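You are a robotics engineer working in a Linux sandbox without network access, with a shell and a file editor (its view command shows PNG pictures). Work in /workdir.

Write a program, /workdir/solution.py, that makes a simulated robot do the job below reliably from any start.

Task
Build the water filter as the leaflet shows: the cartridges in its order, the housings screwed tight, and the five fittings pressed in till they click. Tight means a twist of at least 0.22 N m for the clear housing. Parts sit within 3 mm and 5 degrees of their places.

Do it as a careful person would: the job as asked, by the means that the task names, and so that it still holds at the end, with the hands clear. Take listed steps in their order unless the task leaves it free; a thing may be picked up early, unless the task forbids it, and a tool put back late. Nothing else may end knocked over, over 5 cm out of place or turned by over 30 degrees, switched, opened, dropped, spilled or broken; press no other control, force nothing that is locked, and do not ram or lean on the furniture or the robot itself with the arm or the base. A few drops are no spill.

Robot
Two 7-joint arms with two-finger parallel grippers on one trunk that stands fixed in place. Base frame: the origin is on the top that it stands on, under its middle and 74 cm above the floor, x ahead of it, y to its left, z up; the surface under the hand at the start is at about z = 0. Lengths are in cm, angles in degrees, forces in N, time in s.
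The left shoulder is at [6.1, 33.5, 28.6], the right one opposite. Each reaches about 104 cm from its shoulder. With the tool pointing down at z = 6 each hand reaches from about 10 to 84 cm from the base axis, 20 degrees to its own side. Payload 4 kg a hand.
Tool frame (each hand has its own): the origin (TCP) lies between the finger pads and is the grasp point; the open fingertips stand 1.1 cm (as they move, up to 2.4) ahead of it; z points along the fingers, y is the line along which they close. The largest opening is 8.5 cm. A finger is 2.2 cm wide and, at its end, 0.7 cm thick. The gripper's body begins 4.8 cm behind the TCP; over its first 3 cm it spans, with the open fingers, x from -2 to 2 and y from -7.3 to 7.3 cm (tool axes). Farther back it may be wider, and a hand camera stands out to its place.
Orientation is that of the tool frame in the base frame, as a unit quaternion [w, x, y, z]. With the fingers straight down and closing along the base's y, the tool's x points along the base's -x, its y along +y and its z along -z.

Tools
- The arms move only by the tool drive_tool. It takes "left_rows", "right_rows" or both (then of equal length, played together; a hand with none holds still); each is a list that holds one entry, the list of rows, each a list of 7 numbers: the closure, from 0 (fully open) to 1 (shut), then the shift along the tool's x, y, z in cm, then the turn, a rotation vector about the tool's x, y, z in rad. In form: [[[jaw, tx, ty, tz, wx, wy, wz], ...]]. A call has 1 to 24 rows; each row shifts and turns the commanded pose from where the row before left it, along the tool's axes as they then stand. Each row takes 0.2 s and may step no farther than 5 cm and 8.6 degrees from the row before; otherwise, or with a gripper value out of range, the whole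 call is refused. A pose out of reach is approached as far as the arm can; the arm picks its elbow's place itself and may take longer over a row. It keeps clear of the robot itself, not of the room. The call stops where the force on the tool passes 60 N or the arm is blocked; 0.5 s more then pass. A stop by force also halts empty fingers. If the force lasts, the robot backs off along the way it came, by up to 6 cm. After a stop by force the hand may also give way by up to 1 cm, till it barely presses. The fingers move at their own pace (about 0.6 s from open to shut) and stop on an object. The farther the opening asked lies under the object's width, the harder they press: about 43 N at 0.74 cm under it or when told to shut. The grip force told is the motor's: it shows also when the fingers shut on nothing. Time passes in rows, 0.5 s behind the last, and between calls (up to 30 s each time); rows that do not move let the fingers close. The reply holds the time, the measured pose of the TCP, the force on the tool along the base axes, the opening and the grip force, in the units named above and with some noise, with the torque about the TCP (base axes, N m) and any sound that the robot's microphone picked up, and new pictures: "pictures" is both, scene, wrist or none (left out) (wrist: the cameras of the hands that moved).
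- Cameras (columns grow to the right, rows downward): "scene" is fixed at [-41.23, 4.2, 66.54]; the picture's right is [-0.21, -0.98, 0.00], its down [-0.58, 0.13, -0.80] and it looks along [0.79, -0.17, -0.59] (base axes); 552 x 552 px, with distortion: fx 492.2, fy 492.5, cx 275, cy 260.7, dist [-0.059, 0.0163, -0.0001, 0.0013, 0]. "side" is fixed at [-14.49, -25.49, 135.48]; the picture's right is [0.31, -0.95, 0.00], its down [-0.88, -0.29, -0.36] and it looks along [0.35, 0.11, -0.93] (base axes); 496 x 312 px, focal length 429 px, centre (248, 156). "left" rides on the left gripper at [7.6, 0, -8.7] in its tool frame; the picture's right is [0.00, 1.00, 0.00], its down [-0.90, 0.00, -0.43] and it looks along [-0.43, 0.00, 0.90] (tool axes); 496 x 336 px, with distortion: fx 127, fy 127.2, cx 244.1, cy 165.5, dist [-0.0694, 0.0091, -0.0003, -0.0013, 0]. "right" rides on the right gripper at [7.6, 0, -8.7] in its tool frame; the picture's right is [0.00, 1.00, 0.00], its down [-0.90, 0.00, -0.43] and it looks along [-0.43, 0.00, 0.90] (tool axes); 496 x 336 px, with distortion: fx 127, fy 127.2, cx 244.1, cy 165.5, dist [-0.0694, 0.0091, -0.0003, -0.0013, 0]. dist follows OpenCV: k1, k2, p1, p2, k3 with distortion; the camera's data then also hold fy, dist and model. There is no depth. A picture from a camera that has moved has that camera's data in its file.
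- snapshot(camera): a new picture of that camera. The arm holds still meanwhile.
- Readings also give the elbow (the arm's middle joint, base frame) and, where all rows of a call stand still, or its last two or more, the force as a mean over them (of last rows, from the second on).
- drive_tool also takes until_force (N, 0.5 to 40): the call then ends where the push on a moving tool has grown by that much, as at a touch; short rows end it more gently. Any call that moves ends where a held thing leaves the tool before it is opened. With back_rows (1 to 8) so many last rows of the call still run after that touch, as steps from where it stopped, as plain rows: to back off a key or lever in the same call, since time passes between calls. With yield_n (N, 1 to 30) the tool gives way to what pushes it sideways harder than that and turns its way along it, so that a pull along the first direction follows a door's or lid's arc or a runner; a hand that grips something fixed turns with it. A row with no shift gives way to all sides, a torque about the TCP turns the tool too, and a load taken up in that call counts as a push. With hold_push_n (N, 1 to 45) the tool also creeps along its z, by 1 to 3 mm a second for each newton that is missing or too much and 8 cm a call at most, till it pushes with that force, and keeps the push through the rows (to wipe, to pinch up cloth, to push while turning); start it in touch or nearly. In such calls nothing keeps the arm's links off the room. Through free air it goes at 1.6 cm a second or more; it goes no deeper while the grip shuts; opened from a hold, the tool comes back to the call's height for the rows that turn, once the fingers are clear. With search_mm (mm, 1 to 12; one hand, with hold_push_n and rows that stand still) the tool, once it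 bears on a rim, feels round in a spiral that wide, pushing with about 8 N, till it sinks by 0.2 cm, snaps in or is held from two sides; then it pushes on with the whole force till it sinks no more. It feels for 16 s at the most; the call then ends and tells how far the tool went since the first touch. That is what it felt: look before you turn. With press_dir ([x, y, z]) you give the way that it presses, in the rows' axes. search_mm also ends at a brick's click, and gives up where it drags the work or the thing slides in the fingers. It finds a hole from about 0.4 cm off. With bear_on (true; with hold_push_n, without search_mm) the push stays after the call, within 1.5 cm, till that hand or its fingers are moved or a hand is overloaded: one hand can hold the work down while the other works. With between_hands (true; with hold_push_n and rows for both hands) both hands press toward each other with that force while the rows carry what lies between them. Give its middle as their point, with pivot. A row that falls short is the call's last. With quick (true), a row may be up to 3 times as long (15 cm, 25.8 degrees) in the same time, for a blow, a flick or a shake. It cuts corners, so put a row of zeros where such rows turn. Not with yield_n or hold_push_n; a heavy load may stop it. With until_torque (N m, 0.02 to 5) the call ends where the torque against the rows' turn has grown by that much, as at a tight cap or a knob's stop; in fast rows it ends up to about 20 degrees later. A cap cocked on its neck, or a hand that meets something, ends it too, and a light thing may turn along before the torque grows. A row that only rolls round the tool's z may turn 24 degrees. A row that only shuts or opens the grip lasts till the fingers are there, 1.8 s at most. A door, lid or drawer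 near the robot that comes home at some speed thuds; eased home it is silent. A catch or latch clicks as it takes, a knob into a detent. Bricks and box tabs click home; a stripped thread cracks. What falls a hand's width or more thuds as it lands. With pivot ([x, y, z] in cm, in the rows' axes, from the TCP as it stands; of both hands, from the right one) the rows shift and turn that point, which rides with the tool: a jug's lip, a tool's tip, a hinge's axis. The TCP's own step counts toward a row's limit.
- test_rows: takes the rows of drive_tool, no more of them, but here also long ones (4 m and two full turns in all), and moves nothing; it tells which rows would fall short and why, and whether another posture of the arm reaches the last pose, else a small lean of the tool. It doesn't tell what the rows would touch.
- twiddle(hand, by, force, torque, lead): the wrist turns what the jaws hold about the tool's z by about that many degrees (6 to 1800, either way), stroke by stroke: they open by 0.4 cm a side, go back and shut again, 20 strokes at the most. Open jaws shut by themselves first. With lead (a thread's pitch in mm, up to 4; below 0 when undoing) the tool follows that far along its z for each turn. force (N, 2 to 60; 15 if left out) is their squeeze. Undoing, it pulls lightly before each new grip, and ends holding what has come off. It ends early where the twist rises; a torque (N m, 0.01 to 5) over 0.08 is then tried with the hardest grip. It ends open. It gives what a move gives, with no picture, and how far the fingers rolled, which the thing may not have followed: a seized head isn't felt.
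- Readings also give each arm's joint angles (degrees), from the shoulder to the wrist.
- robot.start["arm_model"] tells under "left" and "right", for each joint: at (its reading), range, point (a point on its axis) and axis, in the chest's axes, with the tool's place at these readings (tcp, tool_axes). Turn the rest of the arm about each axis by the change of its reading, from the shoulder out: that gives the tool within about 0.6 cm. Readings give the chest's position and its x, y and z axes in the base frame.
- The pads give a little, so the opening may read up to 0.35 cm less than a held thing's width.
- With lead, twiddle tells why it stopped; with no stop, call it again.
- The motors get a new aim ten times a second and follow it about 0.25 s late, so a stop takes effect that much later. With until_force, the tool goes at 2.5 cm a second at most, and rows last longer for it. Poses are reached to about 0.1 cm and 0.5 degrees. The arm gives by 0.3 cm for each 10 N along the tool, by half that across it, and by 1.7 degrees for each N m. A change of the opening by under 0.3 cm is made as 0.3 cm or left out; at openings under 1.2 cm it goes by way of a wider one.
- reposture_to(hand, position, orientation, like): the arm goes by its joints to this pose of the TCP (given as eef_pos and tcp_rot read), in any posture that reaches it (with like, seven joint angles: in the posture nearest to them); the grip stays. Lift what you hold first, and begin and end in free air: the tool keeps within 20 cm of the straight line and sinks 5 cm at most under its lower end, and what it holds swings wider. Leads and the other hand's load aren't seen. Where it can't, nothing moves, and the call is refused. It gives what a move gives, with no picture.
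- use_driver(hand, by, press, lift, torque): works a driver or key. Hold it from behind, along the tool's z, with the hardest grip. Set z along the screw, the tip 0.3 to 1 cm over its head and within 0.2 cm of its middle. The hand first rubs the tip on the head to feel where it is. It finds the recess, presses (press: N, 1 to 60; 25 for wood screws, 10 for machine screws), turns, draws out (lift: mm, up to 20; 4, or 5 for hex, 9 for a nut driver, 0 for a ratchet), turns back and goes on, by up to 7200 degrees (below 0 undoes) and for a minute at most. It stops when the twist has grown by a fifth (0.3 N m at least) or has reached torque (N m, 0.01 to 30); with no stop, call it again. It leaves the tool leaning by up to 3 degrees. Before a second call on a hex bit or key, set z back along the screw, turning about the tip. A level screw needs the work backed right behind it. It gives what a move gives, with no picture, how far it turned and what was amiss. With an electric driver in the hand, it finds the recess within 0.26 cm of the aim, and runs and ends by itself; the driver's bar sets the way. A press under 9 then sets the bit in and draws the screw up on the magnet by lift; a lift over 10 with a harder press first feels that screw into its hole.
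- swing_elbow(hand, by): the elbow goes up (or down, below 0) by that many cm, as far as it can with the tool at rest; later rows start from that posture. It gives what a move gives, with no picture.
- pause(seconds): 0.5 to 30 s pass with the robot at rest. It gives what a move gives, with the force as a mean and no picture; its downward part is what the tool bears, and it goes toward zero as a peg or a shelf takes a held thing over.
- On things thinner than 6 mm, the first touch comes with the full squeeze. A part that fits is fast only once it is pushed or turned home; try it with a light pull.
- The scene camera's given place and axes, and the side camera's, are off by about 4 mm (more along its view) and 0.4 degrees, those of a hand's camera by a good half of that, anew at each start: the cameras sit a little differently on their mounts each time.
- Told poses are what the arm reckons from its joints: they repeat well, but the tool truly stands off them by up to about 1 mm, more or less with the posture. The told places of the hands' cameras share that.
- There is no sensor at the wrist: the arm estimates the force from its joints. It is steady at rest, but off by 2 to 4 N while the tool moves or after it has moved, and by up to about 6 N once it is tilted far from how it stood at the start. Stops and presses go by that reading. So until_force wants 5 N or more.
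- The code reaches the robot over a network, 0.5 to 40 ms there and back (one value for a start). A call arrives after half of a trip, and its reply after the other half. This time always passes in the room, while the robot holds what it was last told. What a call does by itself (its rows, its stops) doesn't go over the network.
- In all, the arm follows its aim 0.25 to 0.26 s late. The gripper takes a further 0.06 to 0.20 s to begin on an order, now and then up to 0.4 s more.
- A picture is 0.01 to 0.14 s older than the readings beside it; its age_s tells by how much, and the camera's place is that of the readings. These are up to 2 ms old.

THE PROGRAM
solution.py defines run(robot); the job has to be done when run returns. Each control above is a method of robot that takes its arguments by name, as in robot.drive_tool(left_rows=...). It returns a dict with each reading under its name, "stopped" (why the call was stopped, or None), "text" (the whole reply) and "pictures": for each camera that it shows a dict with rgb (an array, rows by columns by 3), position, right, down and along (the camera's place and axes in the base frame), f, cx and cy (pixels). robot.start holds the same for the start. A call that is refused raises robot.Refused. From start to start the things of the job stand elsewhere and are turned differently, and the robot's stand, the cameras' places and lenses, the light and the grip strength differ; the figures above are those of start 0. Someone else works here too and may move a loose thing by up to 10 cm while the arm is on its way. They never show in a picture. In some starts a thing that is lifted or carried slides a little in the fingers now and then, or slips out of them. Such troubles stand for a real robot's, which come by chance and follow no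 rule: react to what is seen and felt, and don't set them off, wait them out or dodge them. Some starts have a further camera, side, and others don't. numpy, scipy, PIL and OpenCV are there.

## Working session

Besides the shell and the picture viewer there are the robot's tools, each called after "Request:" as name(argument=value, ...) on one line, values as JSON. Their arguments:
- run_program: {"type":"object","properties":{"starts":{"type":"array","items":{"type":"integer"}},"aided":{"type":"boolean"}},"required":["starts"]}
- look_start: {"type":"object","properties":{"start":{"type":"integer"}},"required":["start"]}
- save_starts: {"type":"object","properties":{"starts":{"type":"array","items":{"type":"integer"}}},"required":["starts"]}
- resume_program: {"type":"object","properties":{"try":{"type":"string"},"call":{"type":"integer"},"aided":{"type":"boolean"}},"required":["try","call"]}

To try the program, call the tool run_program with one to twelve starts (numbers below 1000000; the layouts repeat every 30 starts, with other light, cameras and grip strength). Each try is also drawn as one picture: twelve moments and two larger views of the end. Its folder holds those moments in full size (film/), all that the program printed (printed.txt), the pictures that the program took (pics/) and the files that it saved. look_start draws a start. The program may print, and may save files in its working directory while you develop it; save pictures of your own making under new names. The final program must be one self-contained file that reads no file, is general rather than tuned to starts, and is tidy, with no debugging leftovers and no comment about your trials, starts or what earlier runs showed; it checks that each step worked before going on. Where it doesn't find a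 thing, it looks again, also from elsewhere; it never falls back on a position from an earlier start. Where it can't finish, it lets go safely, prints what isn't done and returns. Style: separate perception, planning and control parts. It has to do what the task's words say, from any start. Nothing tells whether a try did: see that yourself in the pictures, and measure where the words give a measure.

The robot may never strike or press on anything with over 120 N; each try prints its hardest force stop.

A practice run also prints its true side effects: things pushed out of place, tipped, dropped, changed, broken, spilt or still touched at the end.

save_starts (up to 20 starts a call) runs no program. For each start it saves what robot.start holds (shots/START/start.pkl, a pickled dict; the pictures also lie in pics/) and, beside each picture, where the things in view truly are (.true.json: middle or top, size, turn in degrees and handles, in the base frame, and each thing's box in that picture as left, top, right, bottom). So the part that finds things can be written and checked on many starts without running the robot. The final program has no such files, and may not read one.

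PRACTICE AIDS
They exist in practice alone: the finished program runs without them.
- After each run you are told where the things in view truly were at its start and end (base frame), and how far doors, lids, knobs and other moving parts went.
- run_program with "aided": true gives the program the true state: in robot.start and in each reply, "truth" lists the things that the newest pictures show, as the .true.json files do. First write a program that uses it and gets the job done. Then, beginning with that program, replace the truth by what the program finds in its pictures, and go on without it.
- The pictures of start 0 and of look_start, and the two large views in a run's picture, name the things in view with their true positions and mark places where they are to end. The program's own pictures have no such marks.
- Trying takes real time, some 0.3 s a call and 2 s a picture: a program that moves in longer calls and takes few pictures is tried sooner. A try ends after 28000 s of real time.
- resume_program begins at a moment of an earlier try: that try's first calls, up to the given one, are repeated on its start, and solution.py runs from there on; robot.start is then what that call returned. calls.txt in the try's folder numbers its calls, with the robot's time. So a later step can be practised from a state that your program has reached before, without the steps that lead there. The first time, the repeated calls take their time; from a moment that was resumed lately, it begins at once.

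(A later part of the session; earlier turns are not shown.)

```bash
cd /workdir/dev; sed -n 1,528p src/d_perception.py
```

```text
# ======================================================================================
# Perception
# ======================================================================================

def ramp(x, low, high):
    return np.clip((x - low) / (high - low), 0, 1)


def sample(image, pixels):
    flat = np.clip(pixels, -9, 9999).reshape(1, -1, 2).astype(np.float32)
    if not flat.size:
        return np.zeros(pixels.shape[:-1] + image.shape[2:], np.float32)
    chunks = [cv2.remap(image, flat[:, i:i + 30000], None, cv2.INTER_LINEAR, borderMode=cv2.BORDER_REPLICATE)[0]
              for i in range(0, flat.shape[1], 30000)]
    return np.concatenate(chunks).reshape(pixels.shape[:-1] + image.shape[2:])


class View:
    """A picture with its camera, its colours measured against the bench and the robot masked out."""

    def __init__(self, picture, blockers, bench, camera=None):
        self.camera = camera
        axes = np.array([picture["right"], picture["down"], picture["along"]]).T
        self.told = self.frame = pose(picture["position"], Rotation.from_matrix(axes).as_matrix())
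        self.focal = np.array([picture["f"], picture.get("fy", picture["f"])])
        self.centre = np.array([picture["cx"], picture["cy"]]) - 0.5
        self.dist = np.array(picture.get("dist", np.zeros(5)), float)
        rgb = picture["rgb"].astype(np.float32)
        self.size = np.array(rgb.shape[1::-1])
        self.depth = self._depth_of(blockers)
        grey = sample(rgb, self.project(bench)[self.sees(bench)])
        self.colour = rgb / np.maximum(np.median(grey if len(grey) > 30 else rgb.reshape(-1, 3), 0), 20)
        self.features = {}

    @property
    def eye(self):
        return self.frame[:3, 3]

    def project(self, points):
        local = (points - self.eye) @ self.frame[:3, :3]
        z = np.maximum(local[..., 2], 0.25 * norm(local[..., :2]) + 1e-6)
        x, y = local[..., 0] / z, local[..., 1] / z
        k1, k2, p1, p2, k3 = self.dist
        r2 = x * x + y * y
        held = np.minimum(r2, 1.6 * dot(self.size / self.focal, self.size / self.focal) / 4)
        gain = 1 + held * (k1 + held * (k2 + held * k3))
        return np.stack([x * gain + 2 * p1 * x * y + p2 * (r2 + 2 * x * x),
                         y * gain + p1 * (r2 + 2 * y * y) + 2 * p2 * x * y], -1) * self.focal + self.centre

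    def rays(self, pixels):
        flat = cv2.undistortPointsIter(((pixels - self.centre) / self.focal).reshape(-1, 1, 2), np.eye(3),
                                       self.dist, None, None, (cv2.TERM_CRITERIA_COUNT, 15, 0))[:, 0]
        return unit(np.c_[flat, np.ones(len(flat))]) @ self.frame[:3, :3].T

    def _depth_of(self, blockers):
        width, height = (self.size + 2) // 3
        rows, columns = grid(np.arange(height) * 3.0 + 1, np.arange(width) * 3.0 + 1)
        rays = self.rays(np.c_[columns, rows]).astype(np.float32)
        depth = np.full(len(rays), 999, np.float32)
        for *centre, radius in blockers:
            line = np.array(centre) - self.eye
            if norm(line) > radius + 0.3:
                hit = rays @ unit(line).astype(np.float32) > np.sqrt(1 - (radius / norm(line)) ** 2)
                depth[hit] = np.minimum(depth[hit], norm(line))
        return cv2.erode(depth.reshape(height, width), np.ones((3, 3), np.uint8))

    def sees(self, points, pixels=None):
        pixels = self.project(points) if pixels is None else pixels
        inside = ((pixels > 2) & (pixels < self.size - 3)).all(-1)
        cell = (np.clip(pixels, 0, self.size - 1) / 3).astype(int)
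        return inside & (norm(points - self.eye) < self.depth[cell[..., 1], cell[..., 0]])

    def scale(self, points):
        """Pixels to the cm at these points."""
        return self.focal[0] / np.maximum(norm(points - self.eye), 1)

    def feature(self, name):
        """A map of how much each pixel looks like one thing: 0 to 1, or -1 to 1 for light against dark."""
        if name not in self.features:
            self.features[name] = np.rint(self._feature(name) * 100).astype(np.int8)
        return self.features[name] * np.float32(0.01)

    def _feature(self, name):
        r, g, b = np.moveaxis(self.colour, -1, 0)
        light = (r + g + b) / 3
        soft = light + 0.25
        if name == "red":
            return ramp(np.minimum(r - 2 * g + b, r - b) / soft, 0.12, 0.5)
        if name == "needle":
            return ramp((r - (g + b) / 2) / soft, -0.1, 0.5)
        if name == "green":
            return ramp((g - np.maximum(r, b)) / soft, 0.05, 0.25)
        if name == "blue":
            return ramp(np.minimum(b - r, 3 * (b - g)) / soft, 0.18, 0.45)
        if name == "warm":
            return ramp((r - b) / soft, 0.25, 0.5) * (1 - self.feature("red"))
        if name == "wood":
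            return ramp((r - b) / soft, 0.14, 0.32) * (1 - self.feature("red"))
        plain = 1 - ramp(np.ptp(self.colour, axis=-1) / soft, 0.22, 0.45)
        if name == "white":
            return ramp(light, 1.15, 1.45) * plain
        if name == "black":
            return ramp(light, 0.72, 0.48) * plain
        if name == "light":
            return ramp(light, 0.6, 2.2)
        if name == "plain":
            return plain
        if name == "shine":
            return ramp(cv2.morphologyEx(light, cv2.MORPH_GRADIENT, np.ones((5, 5))), 0.15, 0.45) * plain
        if name == "dial":
            return self.feature("white") - self.feature("black")
        around = cv2.medianBlur(np.clip(light * 100, 0, 255).astype(np.uint8), 25) / np.float32(100)
        contrast = (light - around) / (around + 0.1) * plain
        return np.clip(contrast / np.where(contrast > 0, 0.25, 0.5), -1, 1)


def measure_edges(shape, at, view, reach):
    """For each edge point of the shape: its place, pixels per cm of motion, the offset found and its strength."""
    spacing = np.clip(2.5 / view.scale(at[:3, 3]), 0.25, 0.9)
    points, normals, behind, ahead = shape.edges(apply(inverse(at), view.eye), spacing)
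    points, normals = apply(at, points), normals @ at[:3, :3].T
    seen = view.sees(points)
    points, normals, behind, ahead = points[seen], normals[seen], behind[seen], ahead[seen]
    pixels = view.project(points)
    along = unit(view.project(points + 0.01 * np.cross(normals, unit(points - view.eye))) - pixels)
    across = along[:, ::-1] * [1, -1]
    rate = dot(view.project(points + 0.01 * normals) - pixels, across) / 0.01
    across *= np.sign(rate)[:, None]
    steps = np.arange(-reach - 1.25, reach + 1.3, 0.5)
    line = pixels[:, None] + steps[:, None] * across[:, None]
    profile = sum(sample(view.colour, line + side * along[:, None]) for side in (-0.7, 0, 0.7)) / 3
    change = profile[:, 3:] - profile[:, :-3]
    steps = steps[:-3] + 0.75
    hue = HUE[ahead] - HUE[behind]
    level = BRIGHTNESS[ahead] - BRIGHTNESS[behind]
    sign = np.where((level > 0).all(1), 1, 0) - np.where((level < 0).all(1), 1, 0)
    light = np.where(sign[:, None] == 0, np.abs(change.mean(-1)), sign[:, None] * change.mean(-1))
    response = np.maximum(np.where(norm(hue)[:, None] > 0.2, dot(change, unit(hue)[:, None]), light), 0)
    left, middle, right = response[:, :-2], response[:, 1:-1], response[:, 2:]
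    merit = np.sqrt(middle) * np.exp(-(steps[1:-1] / reach) ** 2) * ((middle >= left) & (middle >= right))
    best = np.arange(len(points)), merit.argmax(1)
    left, middle, right = left[best], middle[best], right[best]
    offset = steps[1:-1][best[1]] + np.clip(0.25 * (right - left) / (2 * middle - left - right + 1e-6), -0.3, 0.3)
    strength = ramp(middle, 0.02, 0.12) * (merit[best] > 0) * np.where((norm(hue) > 0.2) | (sign != 0), 1, 0.6)
    return points, normals * np.abs(rate)[:, None], offset, strength


def motion_rows(points, gradients, frame):
    """How each edge point's offset grows with a shift along and a turn about the frame's axes."""
    axes = frame[:3, :3]
    return np.c_[gradients @ axes, np.cross(points - frame[:3, 3], gradients) @ axes]


def nudge(frame, step):
    return frame @ pose(step[:3], from_rotvec(step[3:])) @ inverse(frame)


def robust_step(rows, offsets, weights, slack, spent, reach):
    """Least squares with outliers weighed down; slack is how far each unknown is expected to go."""
    prior = np.diag(1 / np.square(slack))
    step = np.zeros(rows.shape[1])
    for width in (reach, 0.6 * reach, 0.35 * reach, 0.25 * reach):
        w = weights / (1 + ((offsets - rows @ step) / width) ** 2) ** 2
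        step = np.linalg.solve(rows.T @ (rows * w[:, None]) + prior, rows.T @ (w * offsets) - prior @ spent)
    return step


def fit(shape, at, views, slack, axes=np.eye(3), pivot=None, reaches=(4, 3, 2, 1.5)):
    """Moves a shape until its edges lie on those of the pictures. Gives the pose and the share of edges met."""
    frame = pose(apply(at, shape.hull.mean(0)) if pivot is None else pivot, axes)
    spent, support = np.zeros(6), 0.0
    for reach in reaches:
        points, gradients, offsets, strengths = (
            np.concatenate(x) for x in zip(*(measure_edges(shape, at, view, reach) for view in views)))
        if len(points) < 8:
            return at, 0.0
        rows = motion_rows(points, gradients, frame)
        step = robust_step(rows, offsets, strengths, np.maximum(slack, 1e-4), spent, reach)
        motion = nudge(frame, step)
        at, frame, spent = motion @ at, pose(apply(motion, frame[:3, 3]), axes), spent + step
        support = float(np.mean(strengths * np.exp(-((offsets - rows @ step) / 0.8) ** 2)))
    return at, support


def calibrate(shape, at, views, mounts):
    """Finds the manifold's pose and how each hand camera sits on its mount, from views all round it."""
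    names = list(mounts)
    slack = np.r_[[5, 5, 0.03, 1e-4, 1e-4, 1], np.tile([0.25, 0.25, 0.5] + [0.005] * 3, len(names))]
    spent = np.zeros(len(slack))
    for reach in (4, 3, 2, 1.5, 1.5):
        blocks = []
        for view in views:
            view.frame = view.told @ mounts[view.camera]
            points, gradients, offsets, strengths = measure_edges(shape, at, view, reach)
            rows = np.zeros((len(points), len(slack)))
            first = 6 + 6 * names.index(view.camera)
            rows[:, :6] = motion_rows(points, gradients, at)
            rows[:, first:first + 6] = -motion_rows(points, gradients, view.frame)
            blocks.append((rows, offsets, 0.3 * strengths))
        step = robust_step(*(np.concatenate(x) for x in zip(*blocks)), slack, spent, reach)
        spent += step
        at = nudge(at, step[:6]) @ at
        for name, part in zip(names, step[6:].reshape(-1, 6)):
            mounts[name] = mounts[name] @ nudge(np.eye(4), part)
    for view in views:
        view.frame = view.told @ mounts[view.camera]
    return at


class Plan:
    """The pictures laid flat over a patch of the bench, height by height."""

    def __init__(self, views, low, high, cell):
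        self.views, self.low, self.cell = views, np.array(low, float), cell
        xs, ys = (np.arange(a, b, cell) for a, b in zip(low, high))
        self.points = np.stack(np.meshgrid(xs, ys, [0.0], indexing="ij"), -1)[:, :, 0].astype(np.float32)
        self.maps, self.layers = {}, {}

    def _maps(self, z):
        if z not in self.maps:
            points = self.points + np.float32(z * EZ)
            self.maps[z] = []
            for view in self.views:
                pixels = view.project(points)
                line = points - view.eye
                weight = view.sees(points, pixels) * ramp(unit(line) @ view.frame[:3, 2], 0.3, 0.7)
                weight *= (view.scale(points) * line[..., 2] / norm(line)) ** 2
                self.maps[z].append((cv2.convertMaps(np.clip(pixels, -9, 9999).astype(np.float32), None,
                                                     cv2.CV_16SC2), weight.astype(np.float16)))
        return self.maps[z]

    def coverage(self, z=0.0):
        return sum(weight.astype(np.float32) for _, weight in self._maps(z))

    def layer(self, feature, z):
        if (feature, z) not in self.layers:
            total = sum(cv2.remap(view.feature(feature), *maps, cv2.INTER_LINEAR) * weight
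                        for view, (maps, weight) in zip(self.views, self._maps(z)))
            self.layers[feature, z] = total / (self.coverage(z) + 0.3)
        return self.layers[feature, z]

    def match(self, template, angle=0.0):
        """The score of a template (feature, height, points, weights)... turned by an angle, at each cell."""
        score = np.zeros(self.points.shape[:2], np.float32)
        for feature, z, points, weights in template:
            cells = np.rint(points @ about(EZ, angle)[:2, :2].T / self.cell).astype(int)
            half = np.abs(cells).max()
            kernel = np.zeros((2 * half + 1,) * 2, np.float32)
            np.add.at(kernel, tuple((cells + half).T), weights)
            score += cv2.filter2D(self.layer(feature, z), -1, kernel, borderType=cv2.BORDER_CONSTANT)
        return score

    def best(self, template, angles):
        scores = np.full(self.points.shape[:2], -9, np.float32)
        chosen = np.zeros_like(scores)
        for angle in angles:
            score = self.match(template, angle)
            chosen[score > scores] = angle
            scores = np.maximum(score, scores)
        return scores, chosen

    def within(self, frame, low, high):
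        local = apply(inverse(frame), self.points.reshape(-1, 3))[:, :2]
        return ((local > low[:2]) & (local < high[:2])).all(1).reshape(self.points.shape[:2])

    def peaks(self, scores, count, apart, least):
        scores, found = scores.copy(), []
        while len(found) < count and scores.max() > least:
            cell = np.unravel_index(scores.argmax(), scores.shape)
            found.append(cell)
            scores[norm(self.points - self.points[cell]) < apart] = -9
        return found


def patch(feature, z, points, weight):
    points = np.asarray(points, float).reshape(-1, 2)
    return feature, z, points, np.full(len(points), weight / len(points))


def box_points(low, high, step):
    return np.stack(grid(*(np.arange(a + step / 2, b, step) for a, b in zip(low[:2], high[:2]))), -1)


def frame_points(low, high, width, step):
    points = box_points(low[:2] - width, high[:2] + width, step)
    return points[((points < low[:2]) | (points > high[:2])).any(1)]


def find_manifold(views):
    """The white plate with its coloured ports. Gives its pose and a score of up to about 1."""
    plan = Plan(views, (-15, -75), (85, 75), 0.8)
    spot = box_points((-0.8, -0.8), (0.8, 0.8), 0.8)
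    template = [patch("white", PLATE_TOP, box_points(PLATE_LOW, PLATE_HIGH, 0.8), 0.8),
                patch("white", PLATE_TOP, frame_points(PLATE_LOW, PLATE_HIGH, 3, 0.8), -0.8)]
    template += [patch(PORT_LOOKS[name], 3.0, spot + PORTS[name], 0.2) for name in ("plug", "knob", "connector")]
    scores, angles = plan.best(template, np.arange(0, 360, 3) * DEG)
    cell = np.unravel_index(scores.argmax(), scores.shape)
    at = pose(plan.points[cell], about(EZ, angles[cell]))
    at, _ = fit(MANIFOLD, at, views, [2, 2, 0, 0, 0, 0.05], reaches=(4, 3, 2))
    return at, float(scores[cell])


# For each part: the feature that shows it, and the looks that count for and against that feature.
MARKS = {"tube": "blue", "seal": "red", "white": "white", "black": "black", "orange": "warm", "collar": "relief",
         "housing": "blue", "plug": "red", "gauge": "dial", "connector": "blue", "knob": "green", "tap": "relief"}
LIKENESS = {"red": "red", "green": "green", "blue": "blue", "sky": "blue", "orange": "warm", "white": "white",
            "black": "black", "chrome": "shine", "steel": "shine"}


@lru_cache(None)
def part_template(kind, rest, floor):
    """What a resting part looks like from above: its marks, layer by layer, and the bare ring round it."""
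    shape, at, mark = SHAPES[kind], shifted(rest_pose(kind, rest), floor * EZ), MARKS[kind]
    hull, back = apply(at, shape.hull), inverse(at)
    cells = box_points(hull.min(0) - 2, hull.max(0) + 2, 0.25)
    eye = apply(back, 900 * EZ)
    looks, depth = shape.cast(eye, unit(apply(back, np.c_[cells, np.zeros(len(cells))]) - eye))
    covered, top = looks > 0, 900 - np.minimum(depth, 900)
    sign = np.ones(len(cells))
    if mark in ("relief", "dial"):
        sign[np.isin(looks, (LOOK["black"], LOOK["dim"]))] = -1
    if kind == "collar" and rest == UPRIGHT:
        hole = norm(cells) < shape.bore[0]
        covered, top[hole], sign[hole] = covered | hole, floor + 1.0, -3
    levels = np.array([0.5, 1.2, 2.0, 3.2, 5.0, 7.0, 9.5])
    shares = (1.0, 0.6, 0.3) if rest == UPRIGHT and kind in ("tube", "black", "orange") else (1.0,)
    template = []
    for share in shares:
        layer = levels[np.abs(top[:, None] * share - 0.2 - levels).argmin(1)]
        template += [(mark, z, cells[covered & (layer == z)], sign[covered & (layer == z)]
                      / np.abs(sign[covered]).sum() / len(shares)) for z in np.unique(layer[covered])]
    if kind not in ("collar", "gauge"):
        apart = cdist(cells, cells[covered]).min(1) * (1.8 if kind == "tap" else 1)
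        z = levels[np.abs(np.median(top[covered]) - 0.2 - levels).argmin()]
        template.append(patch(mark, z, cells[(apart > 0.6) & (apart < 1.5)], -0.9))
    return template


def best_views(views, point, count):
    """The views that show a point best: large, from above and not at the picture's edge."""
    merit = []
    for view in views:
        ray = unit(point - view.eye)
        merit.append(view.scale(point) * view.sees(point + np.array([EX, -EX, EY, -EY, 2 * EZ])).mean() ** 2
                     * abs(ray[2]) * ramp(ray @ view.frame[:3, 2], 0.4, 0.8))
    return [views[i] for i in np.argsort(merit)[::-1][:count] if merit[i] > 0.3 * max(merit)]


def likeness(shape, at, views):
    """The share of the shape's picture that has the colours it should have."""
    values = []
    inner = np.concatenate([shape.a + share * shape.length[:, None] * shape.axis for share in (0.2, 0.5, 0.8)])
    rims = shape.hull.reshape(len(shape.a), 2, 16, 3)
    middles = rims.mean(2, keepdims=True)
    rims = 0.3 * middles + 0.6 * rims + 0.1 * middles[:, ::-1]
    points = apply(at, np.concatenate([inner, rims.reshape(-1, 3)[::2]]))
    for view in views:
        seen = points[view.sees(points)]
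        eye = apply(inverse(at), view.eye)
        looks = shape.cast(eye, unit(apply(inverse(at), seen) - eye))[0]
        for name, look in LOOK.items():
            if look and (looks == look).any():
                values.append(sample(view.feature(LIKENESS.get(name, "plain")), view.project(seen[looks == look])))
    return float(np.concatenate(values).mean()) if values else 0.0


def scored(shape, at, views, *how, **more):
    """Fits a shape to the pictures. Gives its pose and a score from 0 to 1 for its edges and its colours."""
    at, support = fit(shape, at, views, *how, **more)
    return at, support * np.sqrt(likeness(shape, at, views))


def best_of(finds):
    return max(finds, key=lambda find: find[1])


def match(kind, at, views, slack, reaches=(4, 3, 2, 1.5)):
    """Fits a part to the pictures. The knob is tried with its corners turned in several ways."""
    if kind != "knob":
        return scored(SHAPES[kind], at, views, slack, reaches=reaches)
    spins = spun(np.arange(4) * 18 * DEG)
    slack = np.maximum(slack, [0, 0, 0.15 * (abs(at[2, 2]) < 0.99), 0, 0, 0.1])
    finds = (scored(KNOB_WITH_CORNERS, at @ spin, views, slack, reaches=reaches) for spin in spins)
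    return best_of((found @ inverse(spin), score) for (found, score), spin in zip(finds, spins))


def settle(kind, at, views):
    """Fits a part that rests on a level top."""
    return match(kind, at, views, [1, 1, 0, 0, 0, 0.3 * (abs(at[2, 2]) < 0.99)])


def leaning(kind, at, views):
    """Fits a part that may lean on something."""
    at, score = match(kind, at, views, [0.7, 0.7, 0.7, 0.3, 0.3, 0.3], (6, 4, 3, 2, 1.5))
    return at, score * (apply(at, SHAPES[kind].hull)[:, 2].min() > -0.4)


def propped(at, views):
    """The best fit for a tap whose body lies about here and whose spout may rest on something, and its score."""
    shape, body = SHAPES["tap"], apply(at, 2.4 * EZ)
    tilts, rolls = grid(np.array([93, 85, 77]) * DEG, np.arange(16) * np.pi / 8)
    guesses = pose(body, about(EZ, heading(at[:3, 2])) @ about(EY, tilts) @ about(EZ, rolls)) @ pose(-2.4 * EZ)
    guesses = guesses[apply(guesses, shape.hull)[..., 2].min(1) > body[2] - 1.9]
    at, score = best_of(scored(shape, guess, views, [0.5, 0.5, 0.05, 0.1, 0.1, 0.1], pivot=body)
                        for guess in sorted(guesses, key=lambda guess: -likeness(shape, guess, views))[:4])
    return at, 0.75 * score


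def tumble(kind, at, views, spread=1.0):
    """The best fit near a pose for a part that may be leaning any way. Gives its pose and its score."""
    shape, random, finds = SHAPES[kind], np.random.default_rng(0), []
    for count, size in ((300, spread), (120, 0.4 * spread)):
        guesses = [shifted(turned(at, from_rotvec(size * random.normal(0, 0.5, 3)), apply(at, shape.middle)),
                           size * random.normal((0, 0, 0.5), 1.0)) for _ in range(count)]
        guesses = [shifted(guess, max(0, -apply(guess, shape.hull)[:, 2].min()) * EZ) for guess in guesses]
        for guess in sorted(guesses, key=lambda guess: -likeness(shape, guess, views))[:count // 20] + [at]:
            finds.append(leaning(kind, guess, views))
        at, score = best_of(finds)
    return at, score


def search(kind, plan, floors, tries):
    """Poses at which a part may rest, with their scores, best first. A floor is a height and its cells."""
    found = []
    size = np.ptp(SHAPES[kind].hull, axis=0).max()
    for floor, allowed, rests in floors:
        for rest in rests if allowed.any() else ():
            angles = np.arange(0, 360, 360 if rest[0] % 180 == 0 else 7.5 if size > 6 else 30) * DEG
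            scores, chosen = plan.best(part_template(kind, rest, floor), angles)
            scores[~allowed] = -9
            for i, cell in enumerate(plan.peaks(scores, tries, 2.5, max(0.06, 0.35 * scores.max()))):
                yaws = chosen[cell] + np.arange(8 if size < 5 and len(angles) > 1 and i == 0 else 1) * np.pi / 4
                guesses = pose(plan.points[cell] + floor * EZ, about(EZ, yaws)) @ rest_pose(kind, rest)
                views = best_views(plan.views, apply(guesses[0], SHAPES[kind].middle), 4)
                if views:
                    found.append((*best_of(settle(kind, at, views) for at in guesses), views))
    found.sort(key=lambda find: -find[1])
    if kind == "tap":
        return sorted((propped(at, views) for at, _, views in found[:5]), key=lambda find: -find[1])
    return [find[:2] for find in found]


def facing(kind, at, views):
    """The part's pose, turned about its axis to where the pictures show its mark."""
    if kind not in FACE_MARKS or kind == "knob" and lean(at) > 20 * DEG:
        return at
    feature, z, radii, mark = FACE_MARKS[kind]
    angles = np.arange(120) * 3 * DEG
    points = apply(at, (np.linspace(*radii, 6)[:, None, None] * direction(angles) + z * EZ).reshape(-1, 3))
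    wave = 0j
    for view in views:
        ring = sample(view.feature(feature), view.project(points)).reshape(6, -1).mean(0)
        ring = np.maximum(ring - np.percentile(ring, 85), 0) if FACES[kind] == 1 else ring
        frontal = max(unit(view.eye - points[0]) @ at[:3, 2], 0) ** 8
        wave += frontal * view.sees(points).all() * view.scale(points[0]) * (ring @ np.exp(1j * FACES[kind] * angles))
    return at @ spun(wrap(np.angle(wave) - FACES[kind] * mark) / FACES[kind]) if wave else at


def find_racks(plan, allowed, known):
    """The poses of the wooden racks, by name. A known one keeps its pose unless it shows clearly better nearby."""
    racks = dict(known)
    for name, size in RACKS.items():
        low, high = -size / 2, size / 2
        template = [patch("wood", size[2], box_points(low, high, 0.4), 1),
                    patch("wood", size[2], frame_points(low, high, 1.5, 0.4), -1)]
        if name == "tube" and name not in known:
            template += [patch("blue", z, PEGS.a[:, :2], 0.3) for z in (2.0, 5.0)]
        if name == "seal" and name not in known:
            template.append(patch("red", size[2], box_points(low, high, 0.4), 4))
        scores, angles = plan.best(template, np.arange(0, 180, 2) * DEG)
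        free, least = allowed.copy(), 0.42
        for taken in racks.keys() - {name}:
            free &= ~plan.within(racks[taken], -RACKS[taken] / 2 - 1, RACKS[taken] / 2 + 1)
        if name in known:
            apart = norm(plan.points - known[name][:3, 3])
            free &= (apart < 12) & (apart.min() < 1)
            least = max(least, plan.match(template, heading(known[name][:3, 0])).flat[apart.argmin()] + 0.12)
        scores[~free] = -9
        cell = np.unravel_index(scores.argmax(), scores.shape)
        if scores[cell] > least:
            racks[name] = pose(plan.points[cell], about(EZ, angles[cell]))
    return racks


def find_leaflet(views, usual):
    """The leaflet's frame, by the step in brightness at its lower edge and its sides."""
    half = LEAFLET_WIDTH / 2
    lower = np.c_[np.linspace(-half + 1, half - 1, 16), np.zeros((16, 2))]
    side = np.c_[np.full(8, half), np.zeros(8), np.linspace(1, 15, 8)]
    edge = np.concatenate([lower, side, side * [-1, 1, 1]])
    inward = np.repeat([EZ, -EX, EX], [16, 8, 8], 0)
    views = best_views(views, usual[:3, 3], 8)
    at = usual
    for reach, step, turn in ((7, 1.0, 2.5), (1.2, 0.3, 0.6)):
        x, y, yaw = grid(*[np.arange(-reach, reach + 0.01, step)] * 2, np.arange(-4, 5) * turn * DEG)
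        poses = at @ pose(np.c_[x, y, 0 * x], about(EZ, yaw))
        score = 0
        for view in views:
            inner, outer = (apply(poses @ LEAFLET_LEAN, edge + way * 0.6 * step * inward) for way in (1, -1))
            light, pixels = view.feature("light"), view.project(outer)
            rise = sample(light, view.project(inner)) - sample(light, pixels)
            score = score + (np.clip(rise, -0.2, 0.2) * view.sees(outer, pixels)).mean(1)
        at = poses[score.argmax()]
    return at


INKS = {"white": (0.8, 0.78, 0.72), "black": (0.3, 0.3, 0.3), "orange": (0.7, 0.5, 0.33)}
CARTRIDGE_DRAWINGS = np.array([[11.2, 0, 24.6], [13.4, 0, 24.2], [15.6, 0, 23.8]])


def read_cartridges(view, leaflet):
    """The cartridges in the leaflet's third step from left to right, and how clearly that order beats the next."""
    def colours(points):
        points = apply(leaflet @ LEAFLET_LEAN, points.reshape(-1, 3)).reshape(points.shape)
        return sample(view.colour, view.project(points)), view.sees(points)

    def box(xs, zs):
        return np.stack(grid(xs, [0.0], zs), -1)

    paper, seen = colours(CARTRIDGE_DRAWINGS[1] + box(np.linspace(-5, 5, 21), np.linspace(-3, 1.5, 10)))
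    shifts = box(np.linspace(-0.9, 0.9, 13), np.linspace(-0.7, 0.7, 9))
    inks, clear = colours(shifts[:, None, None] + CARTRIDGE_DRAWINGS[:, None] + box((-0.25, 0, 0.25), (-0.4, 0, 0.4)))
    if not clear[len(shifts) // 2].all():
        return None, 0.0
    inks = inks.mean(2) / np.percentile(paper[seen], 70, axis=0)
    misfit = {order: norm(inks - [INKS[name] for name in order]).sum(1).min() for order in permutations(CARTRIDGES)}
    best, second = sorted(misfit, key=misfit.get)[:2]
    return best, float(1 - misfit[best] / misfit[second])
```

```bash
cd /workdir/dev; cat src/b_models.py; cat t49.py t48.py t44.py t47.py
```

```text
# ======================================================================================
# Models of the things
# ======================================================================================

# Looks: hue (colour minus its mean, over its brightness) and the range of brightness, the bench being 1.
LOOKS = {
    "none": ((0, 0, 0), 0.45, 1.3),
    "red": ((0.9, -0.45, -0.45), 0.3, 2.5),
    "green": ((-0.25, 0.45, -0.2), 0.3, 2.5),
    "blue": ((-0.45, -0.08, 0.53), 0.3, 2.5),
    "sky": ((-0.4, 0.02, 0.38), 0.3, 2.5),
    "orange": ((0.55, 0.02, -0.57), 0.3, 2.5),
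    "wood": ((0.38, 0.0, -0.38), 0.3, 2.5),
    "white": ((0, 0, 0), 1.35, 3.0),
    "pale": ((0, 0, 0), 0.6, 3.0),
    "grey": ((0, 0, 0), 0.95, 1.7),
    "dim": ((0, 0, 0), 0.3, 0.95),
    "soot": ((0, 0, 0), 0.3, 0.85),
    "black": ((0, 0, 0), 0.0, 0.55),
    "chrome": ((0, 0, 0), 0.0, 3.0),
    "steel": ((0, 0, 0), 0.9, 3.0),
}
LOOK = {name: i for i, name in enumerate(LOOKS)}
HUE = np.array([look[0] for look in LOOKS.values()], float)
BRIGHTNESS = np.array([look[1:] for look in LOOKS.values()])


@dataclass
class Drum:
    """A cylinder from a to b, perhaps bored, with the looks of its side, its ends and its bore."""
    a: np.ndarray
    b: np.ndarray
    radius: float
    side: str
    ends: str = None
    bore: float = 0.0
    inside: str = None


def drum(z0, z1, radius, *looks, at=(0, 0), **more):
    return Drum(np.r_[at, z0], np.r_[at, z1], radius, *looks, **more)


def pipe(points, radius, look):
    points = np.asarray(points, float)
    slack = 0.04 * unit(points[1:] - points[:-1])
    return [Drum(a - s, b + s, radius, look) for a, b, s in zip(points[:-1], points[1:], slack)]


def placed(drums, at):
    return [replace(d, a=apply(at, d.a), b=apply(at, d.b)) for d in drums]


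class Shape:
    """A body made of drums. It tells what a ray sees and where its edges lie."""

    def __init__(self, drums):
        self.drums = drums
        self.a = np.array([d.a for d in drums], float)
        span = np.array([d.b for d in drums]) - self.a
        self.length, self.axis = norm(span), unit(span)
        self.radius = np.array([d.radius for d in drums])
        self.bore = np.array([d.bore for d in drums])
        self.looks = np.array([[LOOK[n or d.side] for n in (d.side, d.inside, d.ends, d.ends)] for d in drums])
        across = unit(np.cross(self.axis, np.where(np.abs(self.axis[:, 1:2]) < 0.9, EY, EZ)))
        self.frames = np.stack([across, np.cross(self.axis, across), self.axis], -1)
        self.hull = np.concatenate([self._rim(i, z, self.radius[i], 16)[0]
                                    for i in range(len(drums)) for z in (0, self.length[i])])
        self.middle = (self.hull.min(0) + self.hull.max(0)) / 2

    def _rim(self, i, z, radius, count):
        angle = (np.arange(count) + 0.5) * 2 * np.pi / count
        axes = self.frames[i].T
        return self.a[i] + (radius * direction(angle) + z * EZ) @ axes, direction(angle + np.pi / 2) @ axes

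    def balls(self):
        """Balls along the drums' axes that roughly fill the shape: rows of x, y, z and radius."""
        counts = np.maximum(np.round(self.length / self.radius), 1).astype(int)
        return np.array([[*(d.a + (k + 0.5) / n * (d.b - d.a)), d.radius]
                         for d, n in zip(self.drums, counts) for k in range(n)])

    def girth(self, z):
        """The radius round the shape's own z axis at these heights."""
        central = (norm(self.a[:, :2]) < 0.01) & (self.axis[:, 2] > 0.99)
        along = z[..., None] - self.a[:, 2]
        return (self.radius * (central & (along > 0) & (along < self.length))).max(-1)

    def cast(self, eye, rays):
        """The look and the distance of the first surface that each ray meets."""
        o = np.einsum("mi,mij->mj", eye - self.a, self.frames)
        d = np.einsum("ni,mij->nmj", rays, self.frames)
        a, b = dot(d[..., :2], d[..., :2]) + 1e-12, dot(d[..., :2], o[:, :2])
        hits = []
        for radius, sign in ((self.radius - 0.01, -1), (self.bore + 0.01, 1)):
            root = b * b - a * (dot(o[:, :2], o[:, :2]) - radius ** 2)
            t = (-b + sign * np.sqrt(np.abs(root))) / a
            z = o[:, 2] + t * d[..., 2]
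            hits.append(np.where((root > 0) & (radius > 0.02) & (z > 0) & (z < self.length), t, np.inf))
        for z in (0.0, self.length):
            t = (z - o[:, 2]) / np.where(np.abs(d[..., 2]) < 1e-9, 1e-9, d[..., 2])
            r = norm(o[:, :2] + t[..., None] * d[..., :2])
            hits.append(np.where((r >= self.bore) & (r < self.radius), t, np.inf))
        hits = np.stack(hits, -1).reshape(len(rays), self.looks.size)
        hits[hits < 0] = np.inf
        first = hits.argmin(1)
        distance = hits[np.arange(len(rays)), first]
        return np.where(np.isfinite(distance), self.looks.ravel()[first], 0), distance

    def edges(self, eye, spacing):
        """Points on the edges seen from the eye, their normals, and the looks behind and ahead of them."""
        pieces = []
        for i, length in enumerate(self.length):
            if length > 0.1 or self.bore[i] == 0:
                for z, radius in zip(*grid((0, length) if length > 0.1 else (length,),
                                           sorted({self.radius[i], self.bore[i]} - {0}))):
                    pieces.append(self._rim(i, z, radius, max(10, int(2 * np.pi * radius / spacing))))
            local = (eye - self.a[i]) @ self.frames[i]
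            if norm(local[:2]) > self.radius[i] and length > 0.3:
                count = max(1, int(length / spacing))
                half = np.arccos(self.radius[i] / norm(local[:2]))
                angle, z = grid(heading(local) + np.array([-half, half]), (np.arange(count) + 0.5) / count)
                points = self.radius[i] * direction(angle) + np.outer(z * length, EZ)
                pieces.append((self.a[i] + points @ self.frames[i].T, np.tile(self.axis[i], (len(z), 1))))
        points, tangents = (np.concatenate(p) for p in zip(*pieces))
        seen = self.cast(eye, unit(points - eye))[1] > norm(points - eye) - 0.12
        points, normals = points[seen], unit(np.cross(tangents, points - eye)[seen])
        behind, ahead = (self.cast(eye, unit(points + side * 0.13 * normals - eye))[0] for side in (-1, 1))
        keep = behind != ahead
        return points[keep], normals[keep], behind[keep], ahead[keep]


def cartridge_shape(side, ends):
    return Shape([drum(0, 7.2, 1.92, side, ends, bore=0.78, inside="black" if ends == "soot" else "dim")])


def tap_shape():
    bend = [(2.2 - 2.2 * np.cos(a), 0, 11.5 + 1.5 * np.sin(a)) for a in np.linspace(0, np.pi, 5)]
    return Shape([drum(0, 1.2, 0.48, "chrome"), drum(1.2, 3.6, 1.1, "chrome")]
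                 + pipe([(0, 0, 3.6)] + bend + [(4.4, 0, 10.4)], 0.35, "steel"))


SHAPES = {
    "tube": Shape([drum(0, 8.8, 0.68, "sky", bore=0.42, inside="black")]),
    "seal": Shape(pipe(2.75 * direction(np.arange(17) * np.pi / 8) + 0.25 * EZ, 0.25, "red")),
    "white": cartridge_shape("pale", "white"),
    "black": cartridge_shape("black", "soot"),
    "orange": cartridge_shape("orange", "orange"),
    "collar": Shape([drum(0, 1.2, 1.52, "dim", "grey", bore=0.74, inside="black")]),
    "housing": Shape([drum(0, 1.2, 2.83, "blue", bore=2.72), drum(9.0, 9.4, 2.83, "blue"),
                      drum(9.4, 11.0, 1.7, "blue")]),
    "plug": Shape([drum(0, 1.2, 0.48, "red"), drum(1.2, 2.6, 0.92, "red")]),
    "gauge": Shape([drum(0, 1.2, 0.5, "orange"), drum(1.2, 1.9, 0.85, "orange"), drum(1.9, 3.55, 1.8, "black"),
                    drum(3.55, 3.6, 1.6, "white")]),
    "connector": Shape([drum(0, 1.2, 0.48, "blue"), drum(1.2, 2.8, 1.08, "blue"), drum(2.8, 4.75, 0.7, "blue")]),
    "knob": Shape([drum(0, 1.2, 0.5, "green"), drum(1.2, 2.0, 0.8, "green"), drum(2.0, 3.0, 1.55, "green")]),
    "tap": tap_shape(),
}

KNOB_WITH_CORNERS = Shape(SHAPES["knob"].drums[:2] + [drum(2.0, 3.0, 1.38, "green")] + [
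    drum(2.0, 3.0, 0.5, "green", at=1.1 * direction(angle * DEG)[:2]) for angle in range(18, 360, 72)])
BULKS = {**SHAPES, "housing": Shape([drum(0, 9.4, 2.83, "blue"), drum(9.4, 11.0, 1.7, "blue")])}
KIT = {"housing": 3, "tube": 3, "seal": 3, "orange": 1, "black": 1, "white": 1, "gauge": 1, "knob": 1, "plug": 1,
       "connector": 1, "tap": 1, "collar": 3}

# The ways in which each part can rest, as its tilt and its roll about its own axis in degrees.
UPRIGHT, LYING, HEAD_DOWN = (0, 0), (90, 0), (180, 0)
RESTS = {
    "tube": [UPRIGHT, LYING], "seal": [UPRIGHT], "collar": [UPRIGHT, LYING],
    "white": [UPRIGHT, LYING], "black": [UPRIGHT, LYING], "orange": [UPRIGHT, LYING],
    "housing": [UPRIGHT, LYING, HEAD_DOWN], "plug": [UPRIGHT, LYING, HEAD_DOWN],
    "gauge": [UPRIGHT, (56, 0), LYING, HEAD_DOWN], "connector": [LYING, UPRIGHT, HEAD_DOWN],
    "knob": [UPRIGHT, (60, 0), LYING, HEAD_DOWN], "tap": [(92.5, 90), (92.5, -90), (78, 90), (78, -90)],
}
CARTRIDGES = ("white", "black", "orange")
STANDING = ("tube", "seal", "collar", *CARTRIDGES)


def rest_pose(kind, rest):
    """The part resting on the bench, with its middle over the origin."""
    shape, rotation = SHAPES[kind], about(EY, rest[0] * DEG) @ about(EZ, rest[1] * DEG)
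    middle = rotation @ shape.middle
    return pose((-middle[0], -middle[1], -(shape.hull @ rotation[2]).min() + 0.02 * (rest[0] % 180 > 0)), rotation)


# The manifold's frame: its middle socket, x toward the tap's end, y toward the leaflet.
PLATE_TOP, PORT_TOP, SOCKET_TOP, PIN_TOP = 2.8, 4.2, 4.4, 4.8
SOCKETS = [(-8.8, 0.0), (0.0, 0.0), (8.8, 0.0)]
PORTS = {"gauge": (-15.8, 1.9), "connector": (-15.8, -3.5), "plug": (4.4, -5.4),
         "tap": (15.8, 1.8), "knob": (15.8, -3.8)}
PORT_LOOKS = {"gauge": "black", "connector": "blue", "plug": "red", "tap": "none", "knob": "green"}
PLATE_LOW, PLATE_HIGH = np.array([-19.0, -7.0, 0.0]), np.array([19.0, 4.6, PLATE_TOP])
CARTRIDGE_TOP, TUBE_TOP, LID_TOP = 10.0, 11.6, 9.4


def port_drums(name, at=(0, 0)):
    return [drum(PLATE_TOP, PORT_TOP, 1.0, PORT_LOOKS[name], at=at, bore=0.52, inside="black")]


def socket_drums(at=(0, 0)):
    return [drum(PLATE_TOP, SOCKET_TOP, 2.4, "none", at=at, bore=2.11, inside="soot"),
            drum(PLATE_TOP, PLATE_TOP + 0.01, 2.11, "soot", at=at),
            drum(PLATE_TOP, PIN_TOP, 0.36, "soot", "white", at=at)]


MANIFOLD = Shape(sum([port_drums(*port) for port in PORTS.items()] + [socket_drums(at) for at in SOCKETS], []))
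SOCKET = Shape(socket_drums())
TUBE_END = Shape([drum(CARTRIDGE_TOP, TUBE_TOP, 0.68, "sky", bore=0.42, inside="black")])
SEATED = {"seal": Shape(SHAPES["seal"].drums + [drum(0, SOCKET_TOP - PLATE_TOP, 2.4, "none")]),
          "tube": Shape(SHAPES["tube"].drums + [drum(0, SOCKET_TOP - PLATE_TOP, 2.4, "none", bore=2.11)]),
          **{name: Shape(SHAPES[name].drums + [drum(0, PORT_TOP - 3.0, 1.0, "none", bore=0.52)]) for name in PORTS}}


@dataclass
class Fitting:
    """How a part goes in: the mouth that it has to meet, and some heights.

    Its foot meets the mouth at entry, may be dropped from drop, is let go at release and ends at home.
    The fingertips stay above fingers.
    """
    mouth: Shape
    entry: float
    drop: float
    release: float
    home: float
    fingers: float


FITS = {
    "seal": Fitting(SOCKET, PIN_TOP, 5.3, SOCKET_TOP + 0.2, PLATE_TOP, SOCKET_TOP + 0.15),
    "tube": Fitting(SOCKET, PIN_TOP, 4.0, PLATE_TOP, PLATE_TOP, PIN_TOP),
    "collar": Fitting(TUBE_END, TUBE_TOP, 11.0, CARTRIDGE_TOP, CARTRIDGE_TOP, CARTRIDGE_TOP + 0.15),
    "housing": Fitting(None, TUBE_TOP, 4.9, 4.1, 3.3, 12.9),
    **{name: Fitting(TUBE_END, TUBE_TOP, 5.5, PLATE_TOP, PLATE_TOP, PIN_TOP + 0.5) for name in CARTRIDGES},
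    **{name: Fitting(Shape(port_drums(name)), PORT_TOP, 3.85, 3.55, 3.0, PORT_TOP + 0.1) for name in PORTS},
}

# Parts that aren't round: how many equal ways they have to face, and the mark that shows how they do
# (its feature, its height, the radii between which it lies and its direction on the part).
FACES = {"gauge": 1, "knob": 5, "tap": 1}
FACE_MARKS = {"gauge": ("needle", 3.6, (0.45, 1.15), -135 * DEG), "knob": ("green", 2.5, (1.25, 1.8), 90 * DEG)}

# The bench in the manifold's frame. The leaflet's frame lies at the middle of its lower edge.
BENCH_LOW, BENCH_HIGH = np.array([-59.0, -36.0]), np.array([59.0, 45.0])
WALL_BACK, WALL_RIGHT = 45.0, 63.5
RACKS = {"seal": np.array([24.6, 6.2, 1.6]), "spare": np.array([26.0, 5.6, 2.2]), "tube": np.array([15.0, 4.4, 1.2])}
PEGS = Shape([drum(1.2, 3.6, 0.35, "wood", at=(x, 0)) for x in (-5.2, 0, 5.2)])
LEAFLET_WIDTH, LEAFLET_HEIGHT = 42.0, 29.7
LEAFLET_USUAL, LEAFLET_LEAN = pose((-2.5, 25.5, 0)), pose(rotation=about(EX, -30 * DEG))
from t47 import *
TR={24:1,25:1.6,26:1.2,27:-1.5,28:2.2,29:0,43:0,44:.4,45:.3,46:-1.4,47:2,49:8.6}
def sp(w,at): return np.degrees(heading((inverse(w.manifold)@at)[:3,0]))
DIAL=Shape([drum(3.4,3.55,1.8,"black"),drum(3.55,3.6,1.6,"white")])
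def ticks(v,at):
    a=np.arange(-13,13.1,.5)*DEG; T=(-135-27*np.arange(1,11))*DEG
    P=np.linspace(1.15,1.4,4)[:,None,None,None]*direction(a[:,None]+T)+3.6*EZ
    d=sample(v.colour,v.project(apply(at,P.reshape(-1,3)))).mean(-1).reshape(4,len(a),-1).mean((0,2))
    return at@spun(np.angle(-(d-d.mean())@np.exp(2j*np.pi*a/(27*DEG)))*27/360)
E=[]
for r in TR:
    run=f'029_start{r}'; w,seats=ck(run,17); s=seats[16]; fv,last=faceviews(run,'gauge'); row=[]
    for i in fv[-1][0]+[last]:
        home=w.pose_of(s,FITS['gauge'].home+.2*(i!=last)); v=runview(run,i)
        a1=scored(SEATED['gauge'],home,[v],[.3,.3,0,0,0,0])[0]; a2=fit(DIAL,a1,[v],[.3,.3,0,0,0,0],reaches=(3,2,1.5))[0]
        f1,f2=facing('gauge',a1,[v]),facing('gauge',a2,[v]); row.append([sp(w,f1),sp(w,f2),sp(w,ticks(v,f2))])
    E.append(np.array(row)-TR[r]); print(r,TR[r],-fv[-1][1]*-1,E[-1].T.round(1).tolist())
E=np.array(E); print(E.mean((0,1)),E.std((0,1)),np.abs(E[:,:2].mean(1)).max(0))
from t47 import *
R=(24,25,26,27,28,29,43,44,45,46,49)
def sp(w,at): return np.degrees(heading((inverse(w.manifold)@at)[:3,0]))
def kn(rb,rc,d): return Shape(SHAPES["knob"].drums[:2] + [drum(2.0, 3.0, rb, "green")] + [drum(2.0, 3.0, rc, "green", at=d * direction(angle * DEG)[:2]) for angle in range(18, 360, 72)]+SEATED['knob'].drums[-1:])
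M=[kn(1.38,.5,1.1),kn(1.28,.55,1.02),kn(1.2,.7,.87)]
D=[]
for r in R:
    run=f'029_start{r}'; w,seats=ck(run,19); s=seats[19]; fv,last=faceviews(run,'knob'); home=w.pose_of(s,FITS['knob'].home+.2)
    for ids,a in fv:
        row=[]
        for i in ids:
            v=runview(run,i); at=scored(SEATED['knob'],home,[v],[.3,.3,0,0,0,0])[0]; f=facing('knob',at,[v])
            fits=[fit(m,f,[v],[.3,.3,0,0,0,.2],reaches=(3,2,1.5,1.5,1.5)) for m in M]
            row.append([sp(w,f)]+[sp(w,x[0]) for x in fits]+[x[1] for x in fits])
        D.append(np.array(row)); print(r,a,np.array(row)[:,:4].round(1).tolist())
D=np.array(D); print(np.sqrt(((D[:,0]-D[:,1])[:,:4]**2).mean(0)),D[...,4:].mean((0,1)))
from tv import *
import devlog,sys
def ck(run,k):
    c=pickle.load(open(sorted(glob.glob(f'/workdir/runs/{run}/ckpt/{k:02d}_*'))[0],'rb')); return devlog.unpack(vars(sol),c)
if __name__=='__main__':
    # run ckpt kind views...
    run=sys.argv[1]; w,seats=ck(run,int(sys.argv[2])); t=[t for t in w.things if t.kind==sys.argv[3]][0]
    print(np.degrees(w.spin_of(t)))
    sheet('a',[label(crop(runview(run,int(i)),t.shape,t.at,330,1.4),i) for i in sys.argv[4:]],4)
from t46 import *
def faceviews(run,kind):
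    T=open(f'/workdir/runs/{run}/log.txt').read().split('\n'); out=[]; vs=[]
    for l in T:
        m=re.search(r' view (\d+) ',l)
        if m: vs.append(int(m[1]))
        if f'face {kind}' in l: out.append((vs[-2:],-float(l.split()[-1])))
        if f'inspect {kind}' in l: last=vs[-1]
    return out,last
if __name__=='__main__':
  ims=[]
  for r in (26,29,49):
    run=f'029_start{r}'; w,seats=ck(run,19); s=seats[19]; fv,last=faceviews(run,'knob')
    for i,a in [(i,a) for ids,a in fv for i in ids]+[(last,0)]:
        v=runview(run,i); home=w.pose_of(s,FITS['knob'].home); at=scored(SEATED['knob'],home,[v],[.3,.3,0,0,0,0])[0]
        f=facing('knob',at,[v]); b=np.degrees(heading((inverse(w.manifold)@f)[:3,0]))
        ims.append(label(top(v,at,3.0,2.3,220),f'{r}:{i} {a:.1f} {b:.1f} f{unit(v.eye-at[:3,3])[2]:.2f}'))
  sheet('a',ims,7)
```

```bash
cd /workdir/dev; sed -n 1,60p src/c_robot.py; cat t50.py; cat dd; cat ed.py; cat lg
```

```text
# The hand, in the tool's frame. Bodies are sets of balls: rows of x, y, z, radius.
FULL_OPENING, PAD_LENGTH, PAD_HALF_WIDTH = 8.5, 3.75, 1.1
CAMERA_AT = np.array([7.6, 0.0, -8.7])


def tip_reach(opening):
    """How far the fingertips stand ahead of the TCP."""
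    return np.sqrt(5.7 ** 2 - (3.7 - (FULL_OPENING - opening) / 2) ** 2) - 3.24


def balls(xs, ys, zs, radius):
    points = np.stack(grid(xs, ys, zs), -1)
    return np.c_[points, np.full(len(points), radius)]


def strut(a, b, count, xs, radius):
    return np.concatenate([balls(xs, [y], [z], radius) for y, z in np.linspace(a, b, count)])


def finger_balls(opening):
    face, tip = opening / 2, tip_reach(opening)
    knee, heel = (face + 0.77, tip - 4.45), (face + 2.57, tip - 5.1)
    crank = (1 - opening / FULL_OPENING) * 0.8 - 0.12
    knuckle = (3.06 + 3.17 * np.cos(crank), -8.35 + 3.17 * np.sin(crank))
    one = np.concatenate([
        balls([-0.75, 0, 0.75], [face + 0.36], tip - np.array([0.36, 1.1, 1.85]), 0.36),
        balls([-1.1, 1.1], [face, face + 0.7], [tip], 0.0),
        balls([-0.65, 0.65], [face + 0.68], tip - np.array([2.5, 3.4]), 0.68),
        strut(knee, heel, 3, [-1.25, 0, 1.25], 0.72),
        strut(heel, knuckle, 5, [-1.25, 0, 1.25], 0.72)[3:],
        strut((1.32, -7.75), knee, 6, [-1.25, 1.25], 0.7)[4:-2]])
    return np.concatenate([one, one * [1, -1, 1, 1]])


PALM = np.concatenate([
    balls([0], [-1, 1], [-6.7], 1.95), balls([0], [-2.6, 0, 2.6], [-8.3], 2.1),
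    balls([-1.9, 1.9], [-1.2, 1.2], [-10.7], 1.9), balls([0], [0], [-12.2, -14.5], 4.0),
    balls([-4.4], [-1.3, 1.3], [-9.5, -11.0], 1.5), balls([6.6], [-3.0, 0, 3.0], [-15.6], 2.4)])
CAMERA_BODY = np.array([[8.4, 0, -10.1, 2.1], [5.5, 0, -11.8, 1.2]])


def hand_balls(opening):
    return np.concatenate([finger_balls(opening), PALM, CAMERA_BODY])


def moved(t, body):
    points = apply(t, body[:, :3])
    return np.concatenate([points, np.broadcast_to(body[:, 3:], points.shape[:-1] + (1,))], -1)


MAST_FOOT = np.concatenate([
    np.c_[2.9 * direction(np.arange(10) * np.pi / 5) + 2.2 * EZ, np.full(10, 2.6)], balls([0], [0], [6], 3.0),
    balls(np.linspace(-9.8, 6.5, 11), [-1.5, 1.5], [9.8], 1.4)])
MAST_POLE = np.concatenate([np.c_[np.linspace((0.5, 0, 12), (-18, 0, 78), 24), np.full(24, 2.4)],
                            balls([-13], [-4.5, 4.5], [82], 6.0)])


class Arm:
    """Kinematics of one arm. All methods take stacks of joint vectors or poses."""

from t44 import *
run=sys.argv[1]; k=int(sys.argv[2]); w,seats=ck(run,k); s=seats[k]; t=w.loose(s.kind)[0]
solids=w.solids(without=[t]); tg=seat_stance(w,s); print(tg.at[:3,3],tg.floor,tg.rise)
g=shortlist(grips_of(s.kind),tg,tg); name=lambda s:type(s).__name__+str(((s.low+s.high)/2).round().astype(int).tolist())
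for h,a in ARMS.items():
    near=solids+[Balls(b.column,.5) for b in ARMS.values() if b is not a]
    rc=rough_costs(g,tg); cs=stance_costs(a,near,g,tg); print(h,np.isfinite(rc).sum(),np.isfinite(cs).sum(),cs.min())
    tools=tg.at@g.tools; seen=set()
    for i,j in zip(*np.where(np.isfinite(rc))):
        T=tools[i,j]; key=tuple((T[:3,2]).round(2))+(round(T[2,0],1),)
        stops=np.stack([T,shifted(T,tg.rise*EZ),way_out(T,g.widths[i])]); body=moved(stops,hand_balls(g.openings[i])); n=len(finger_balls(0))
        gs=[gaps([x],body,bench=False).min() for x in near+[Balls(a.column,.5)]]; m=np.argmin(gs)
        if gs[m]>-.3 and key not in seen:
            seen.add(key); print('  z',T[:3,2],'x',T[:3,0],'w',g.widths[i],'%.1f'%g.openings[i],'gap %.2f'%gs[m],name((near+[Balls(a.column,.5)])[m]),'reach',reach_cost(a,near,stops),'span %.1f'%norm(a.wrist(T)-a.shoulder),'c %.1f'%cs[i,j])
#!/bin/bash
# dd layouts... : dry runs, two at a time
printf '%s\n' "$@" | xargs -P2 -I{} sh -c 'timeout 500 python3 dry.py {} $V 2>&1 | tr "\n" " " | cut -c1-${W:-500} > /tmp/d{}.txt'
for l in "$@"; do cat /tmp/d$l.txt; done
def sub(f,a,b):
    f='/workdir/dev/'+(f if '.' in f else [x for x in __import__('glob').glob('src/*.py') if x.startswith('src/'+f+'_')][0])
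    s=open(f).read(); assert s.count(a)==1,(f,a,s.count(a)); open(f,'w').write(s.replace(a,b))
def between(f,a,b,new):
    f='/workdir/dev/'+[x for x in __import__('glob').glob('src/*.py') if x.startswith('src/'+f+'_')][0]
    s=open(f).read(); assert s.count(a)==1,(a,s.count(a)); i=s.index(a); j=s.index(b,i+1) if b else len(s); open(f,'w').write(s[:i]+new+s[j:])
#!/bin/bash
# lg run from to : compact log between call numbers; 4th arg q keeps joints
python3 - "$@" <<'P'
import sys,re
run,a,b=sys.argv[1],int(sys.argv[2]),int(sys.argv[3]); mode=sys.argv[4] if len(sys.argv)>4 else ''
n=0
for l in open(f'/workdir/runs/{run}/log.txt'):
    m=re.match(r'\s+#(\d+)',l)
    if m: n=int(m[1])
    if not a<=n<=b: continue
    if 's' in mode and m and 'STOP' not in l and 'heard' not in l: continue
    if 'path cost' in l and 'p' not in mode: continue
    if 'manifold support' in l and 'm' not in mode: continue
    l=re.sub(r"stops so far: [^|]*?N( \| )?",'',l); l=re.sub(r" STOP .*",'',l)
    l=re.sub(r"stopped in row (\d+) \(\w+ hand\): ",r'!r\1 ',l).replace('the force on the tool changed by as much as was asked','touch').replace('; the commanded pose is now the measured one','')
    l=l.replace("{'until_force': ",'{uf').replace('drive ','').replace(', ',',')
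    if 'q' not in mode: l=re.sub(r" q\[[^\]]*\]",'',l)
    if 'M' not in mode: l=re.sub(r" M-?[\d.]+",'',l)
    l=re.sub(r' +',' ',l).replace('[ ','[').strip()
    if 'view' in l and m: l=l.split(' eye')[0]
    print(l[:190])
P
```

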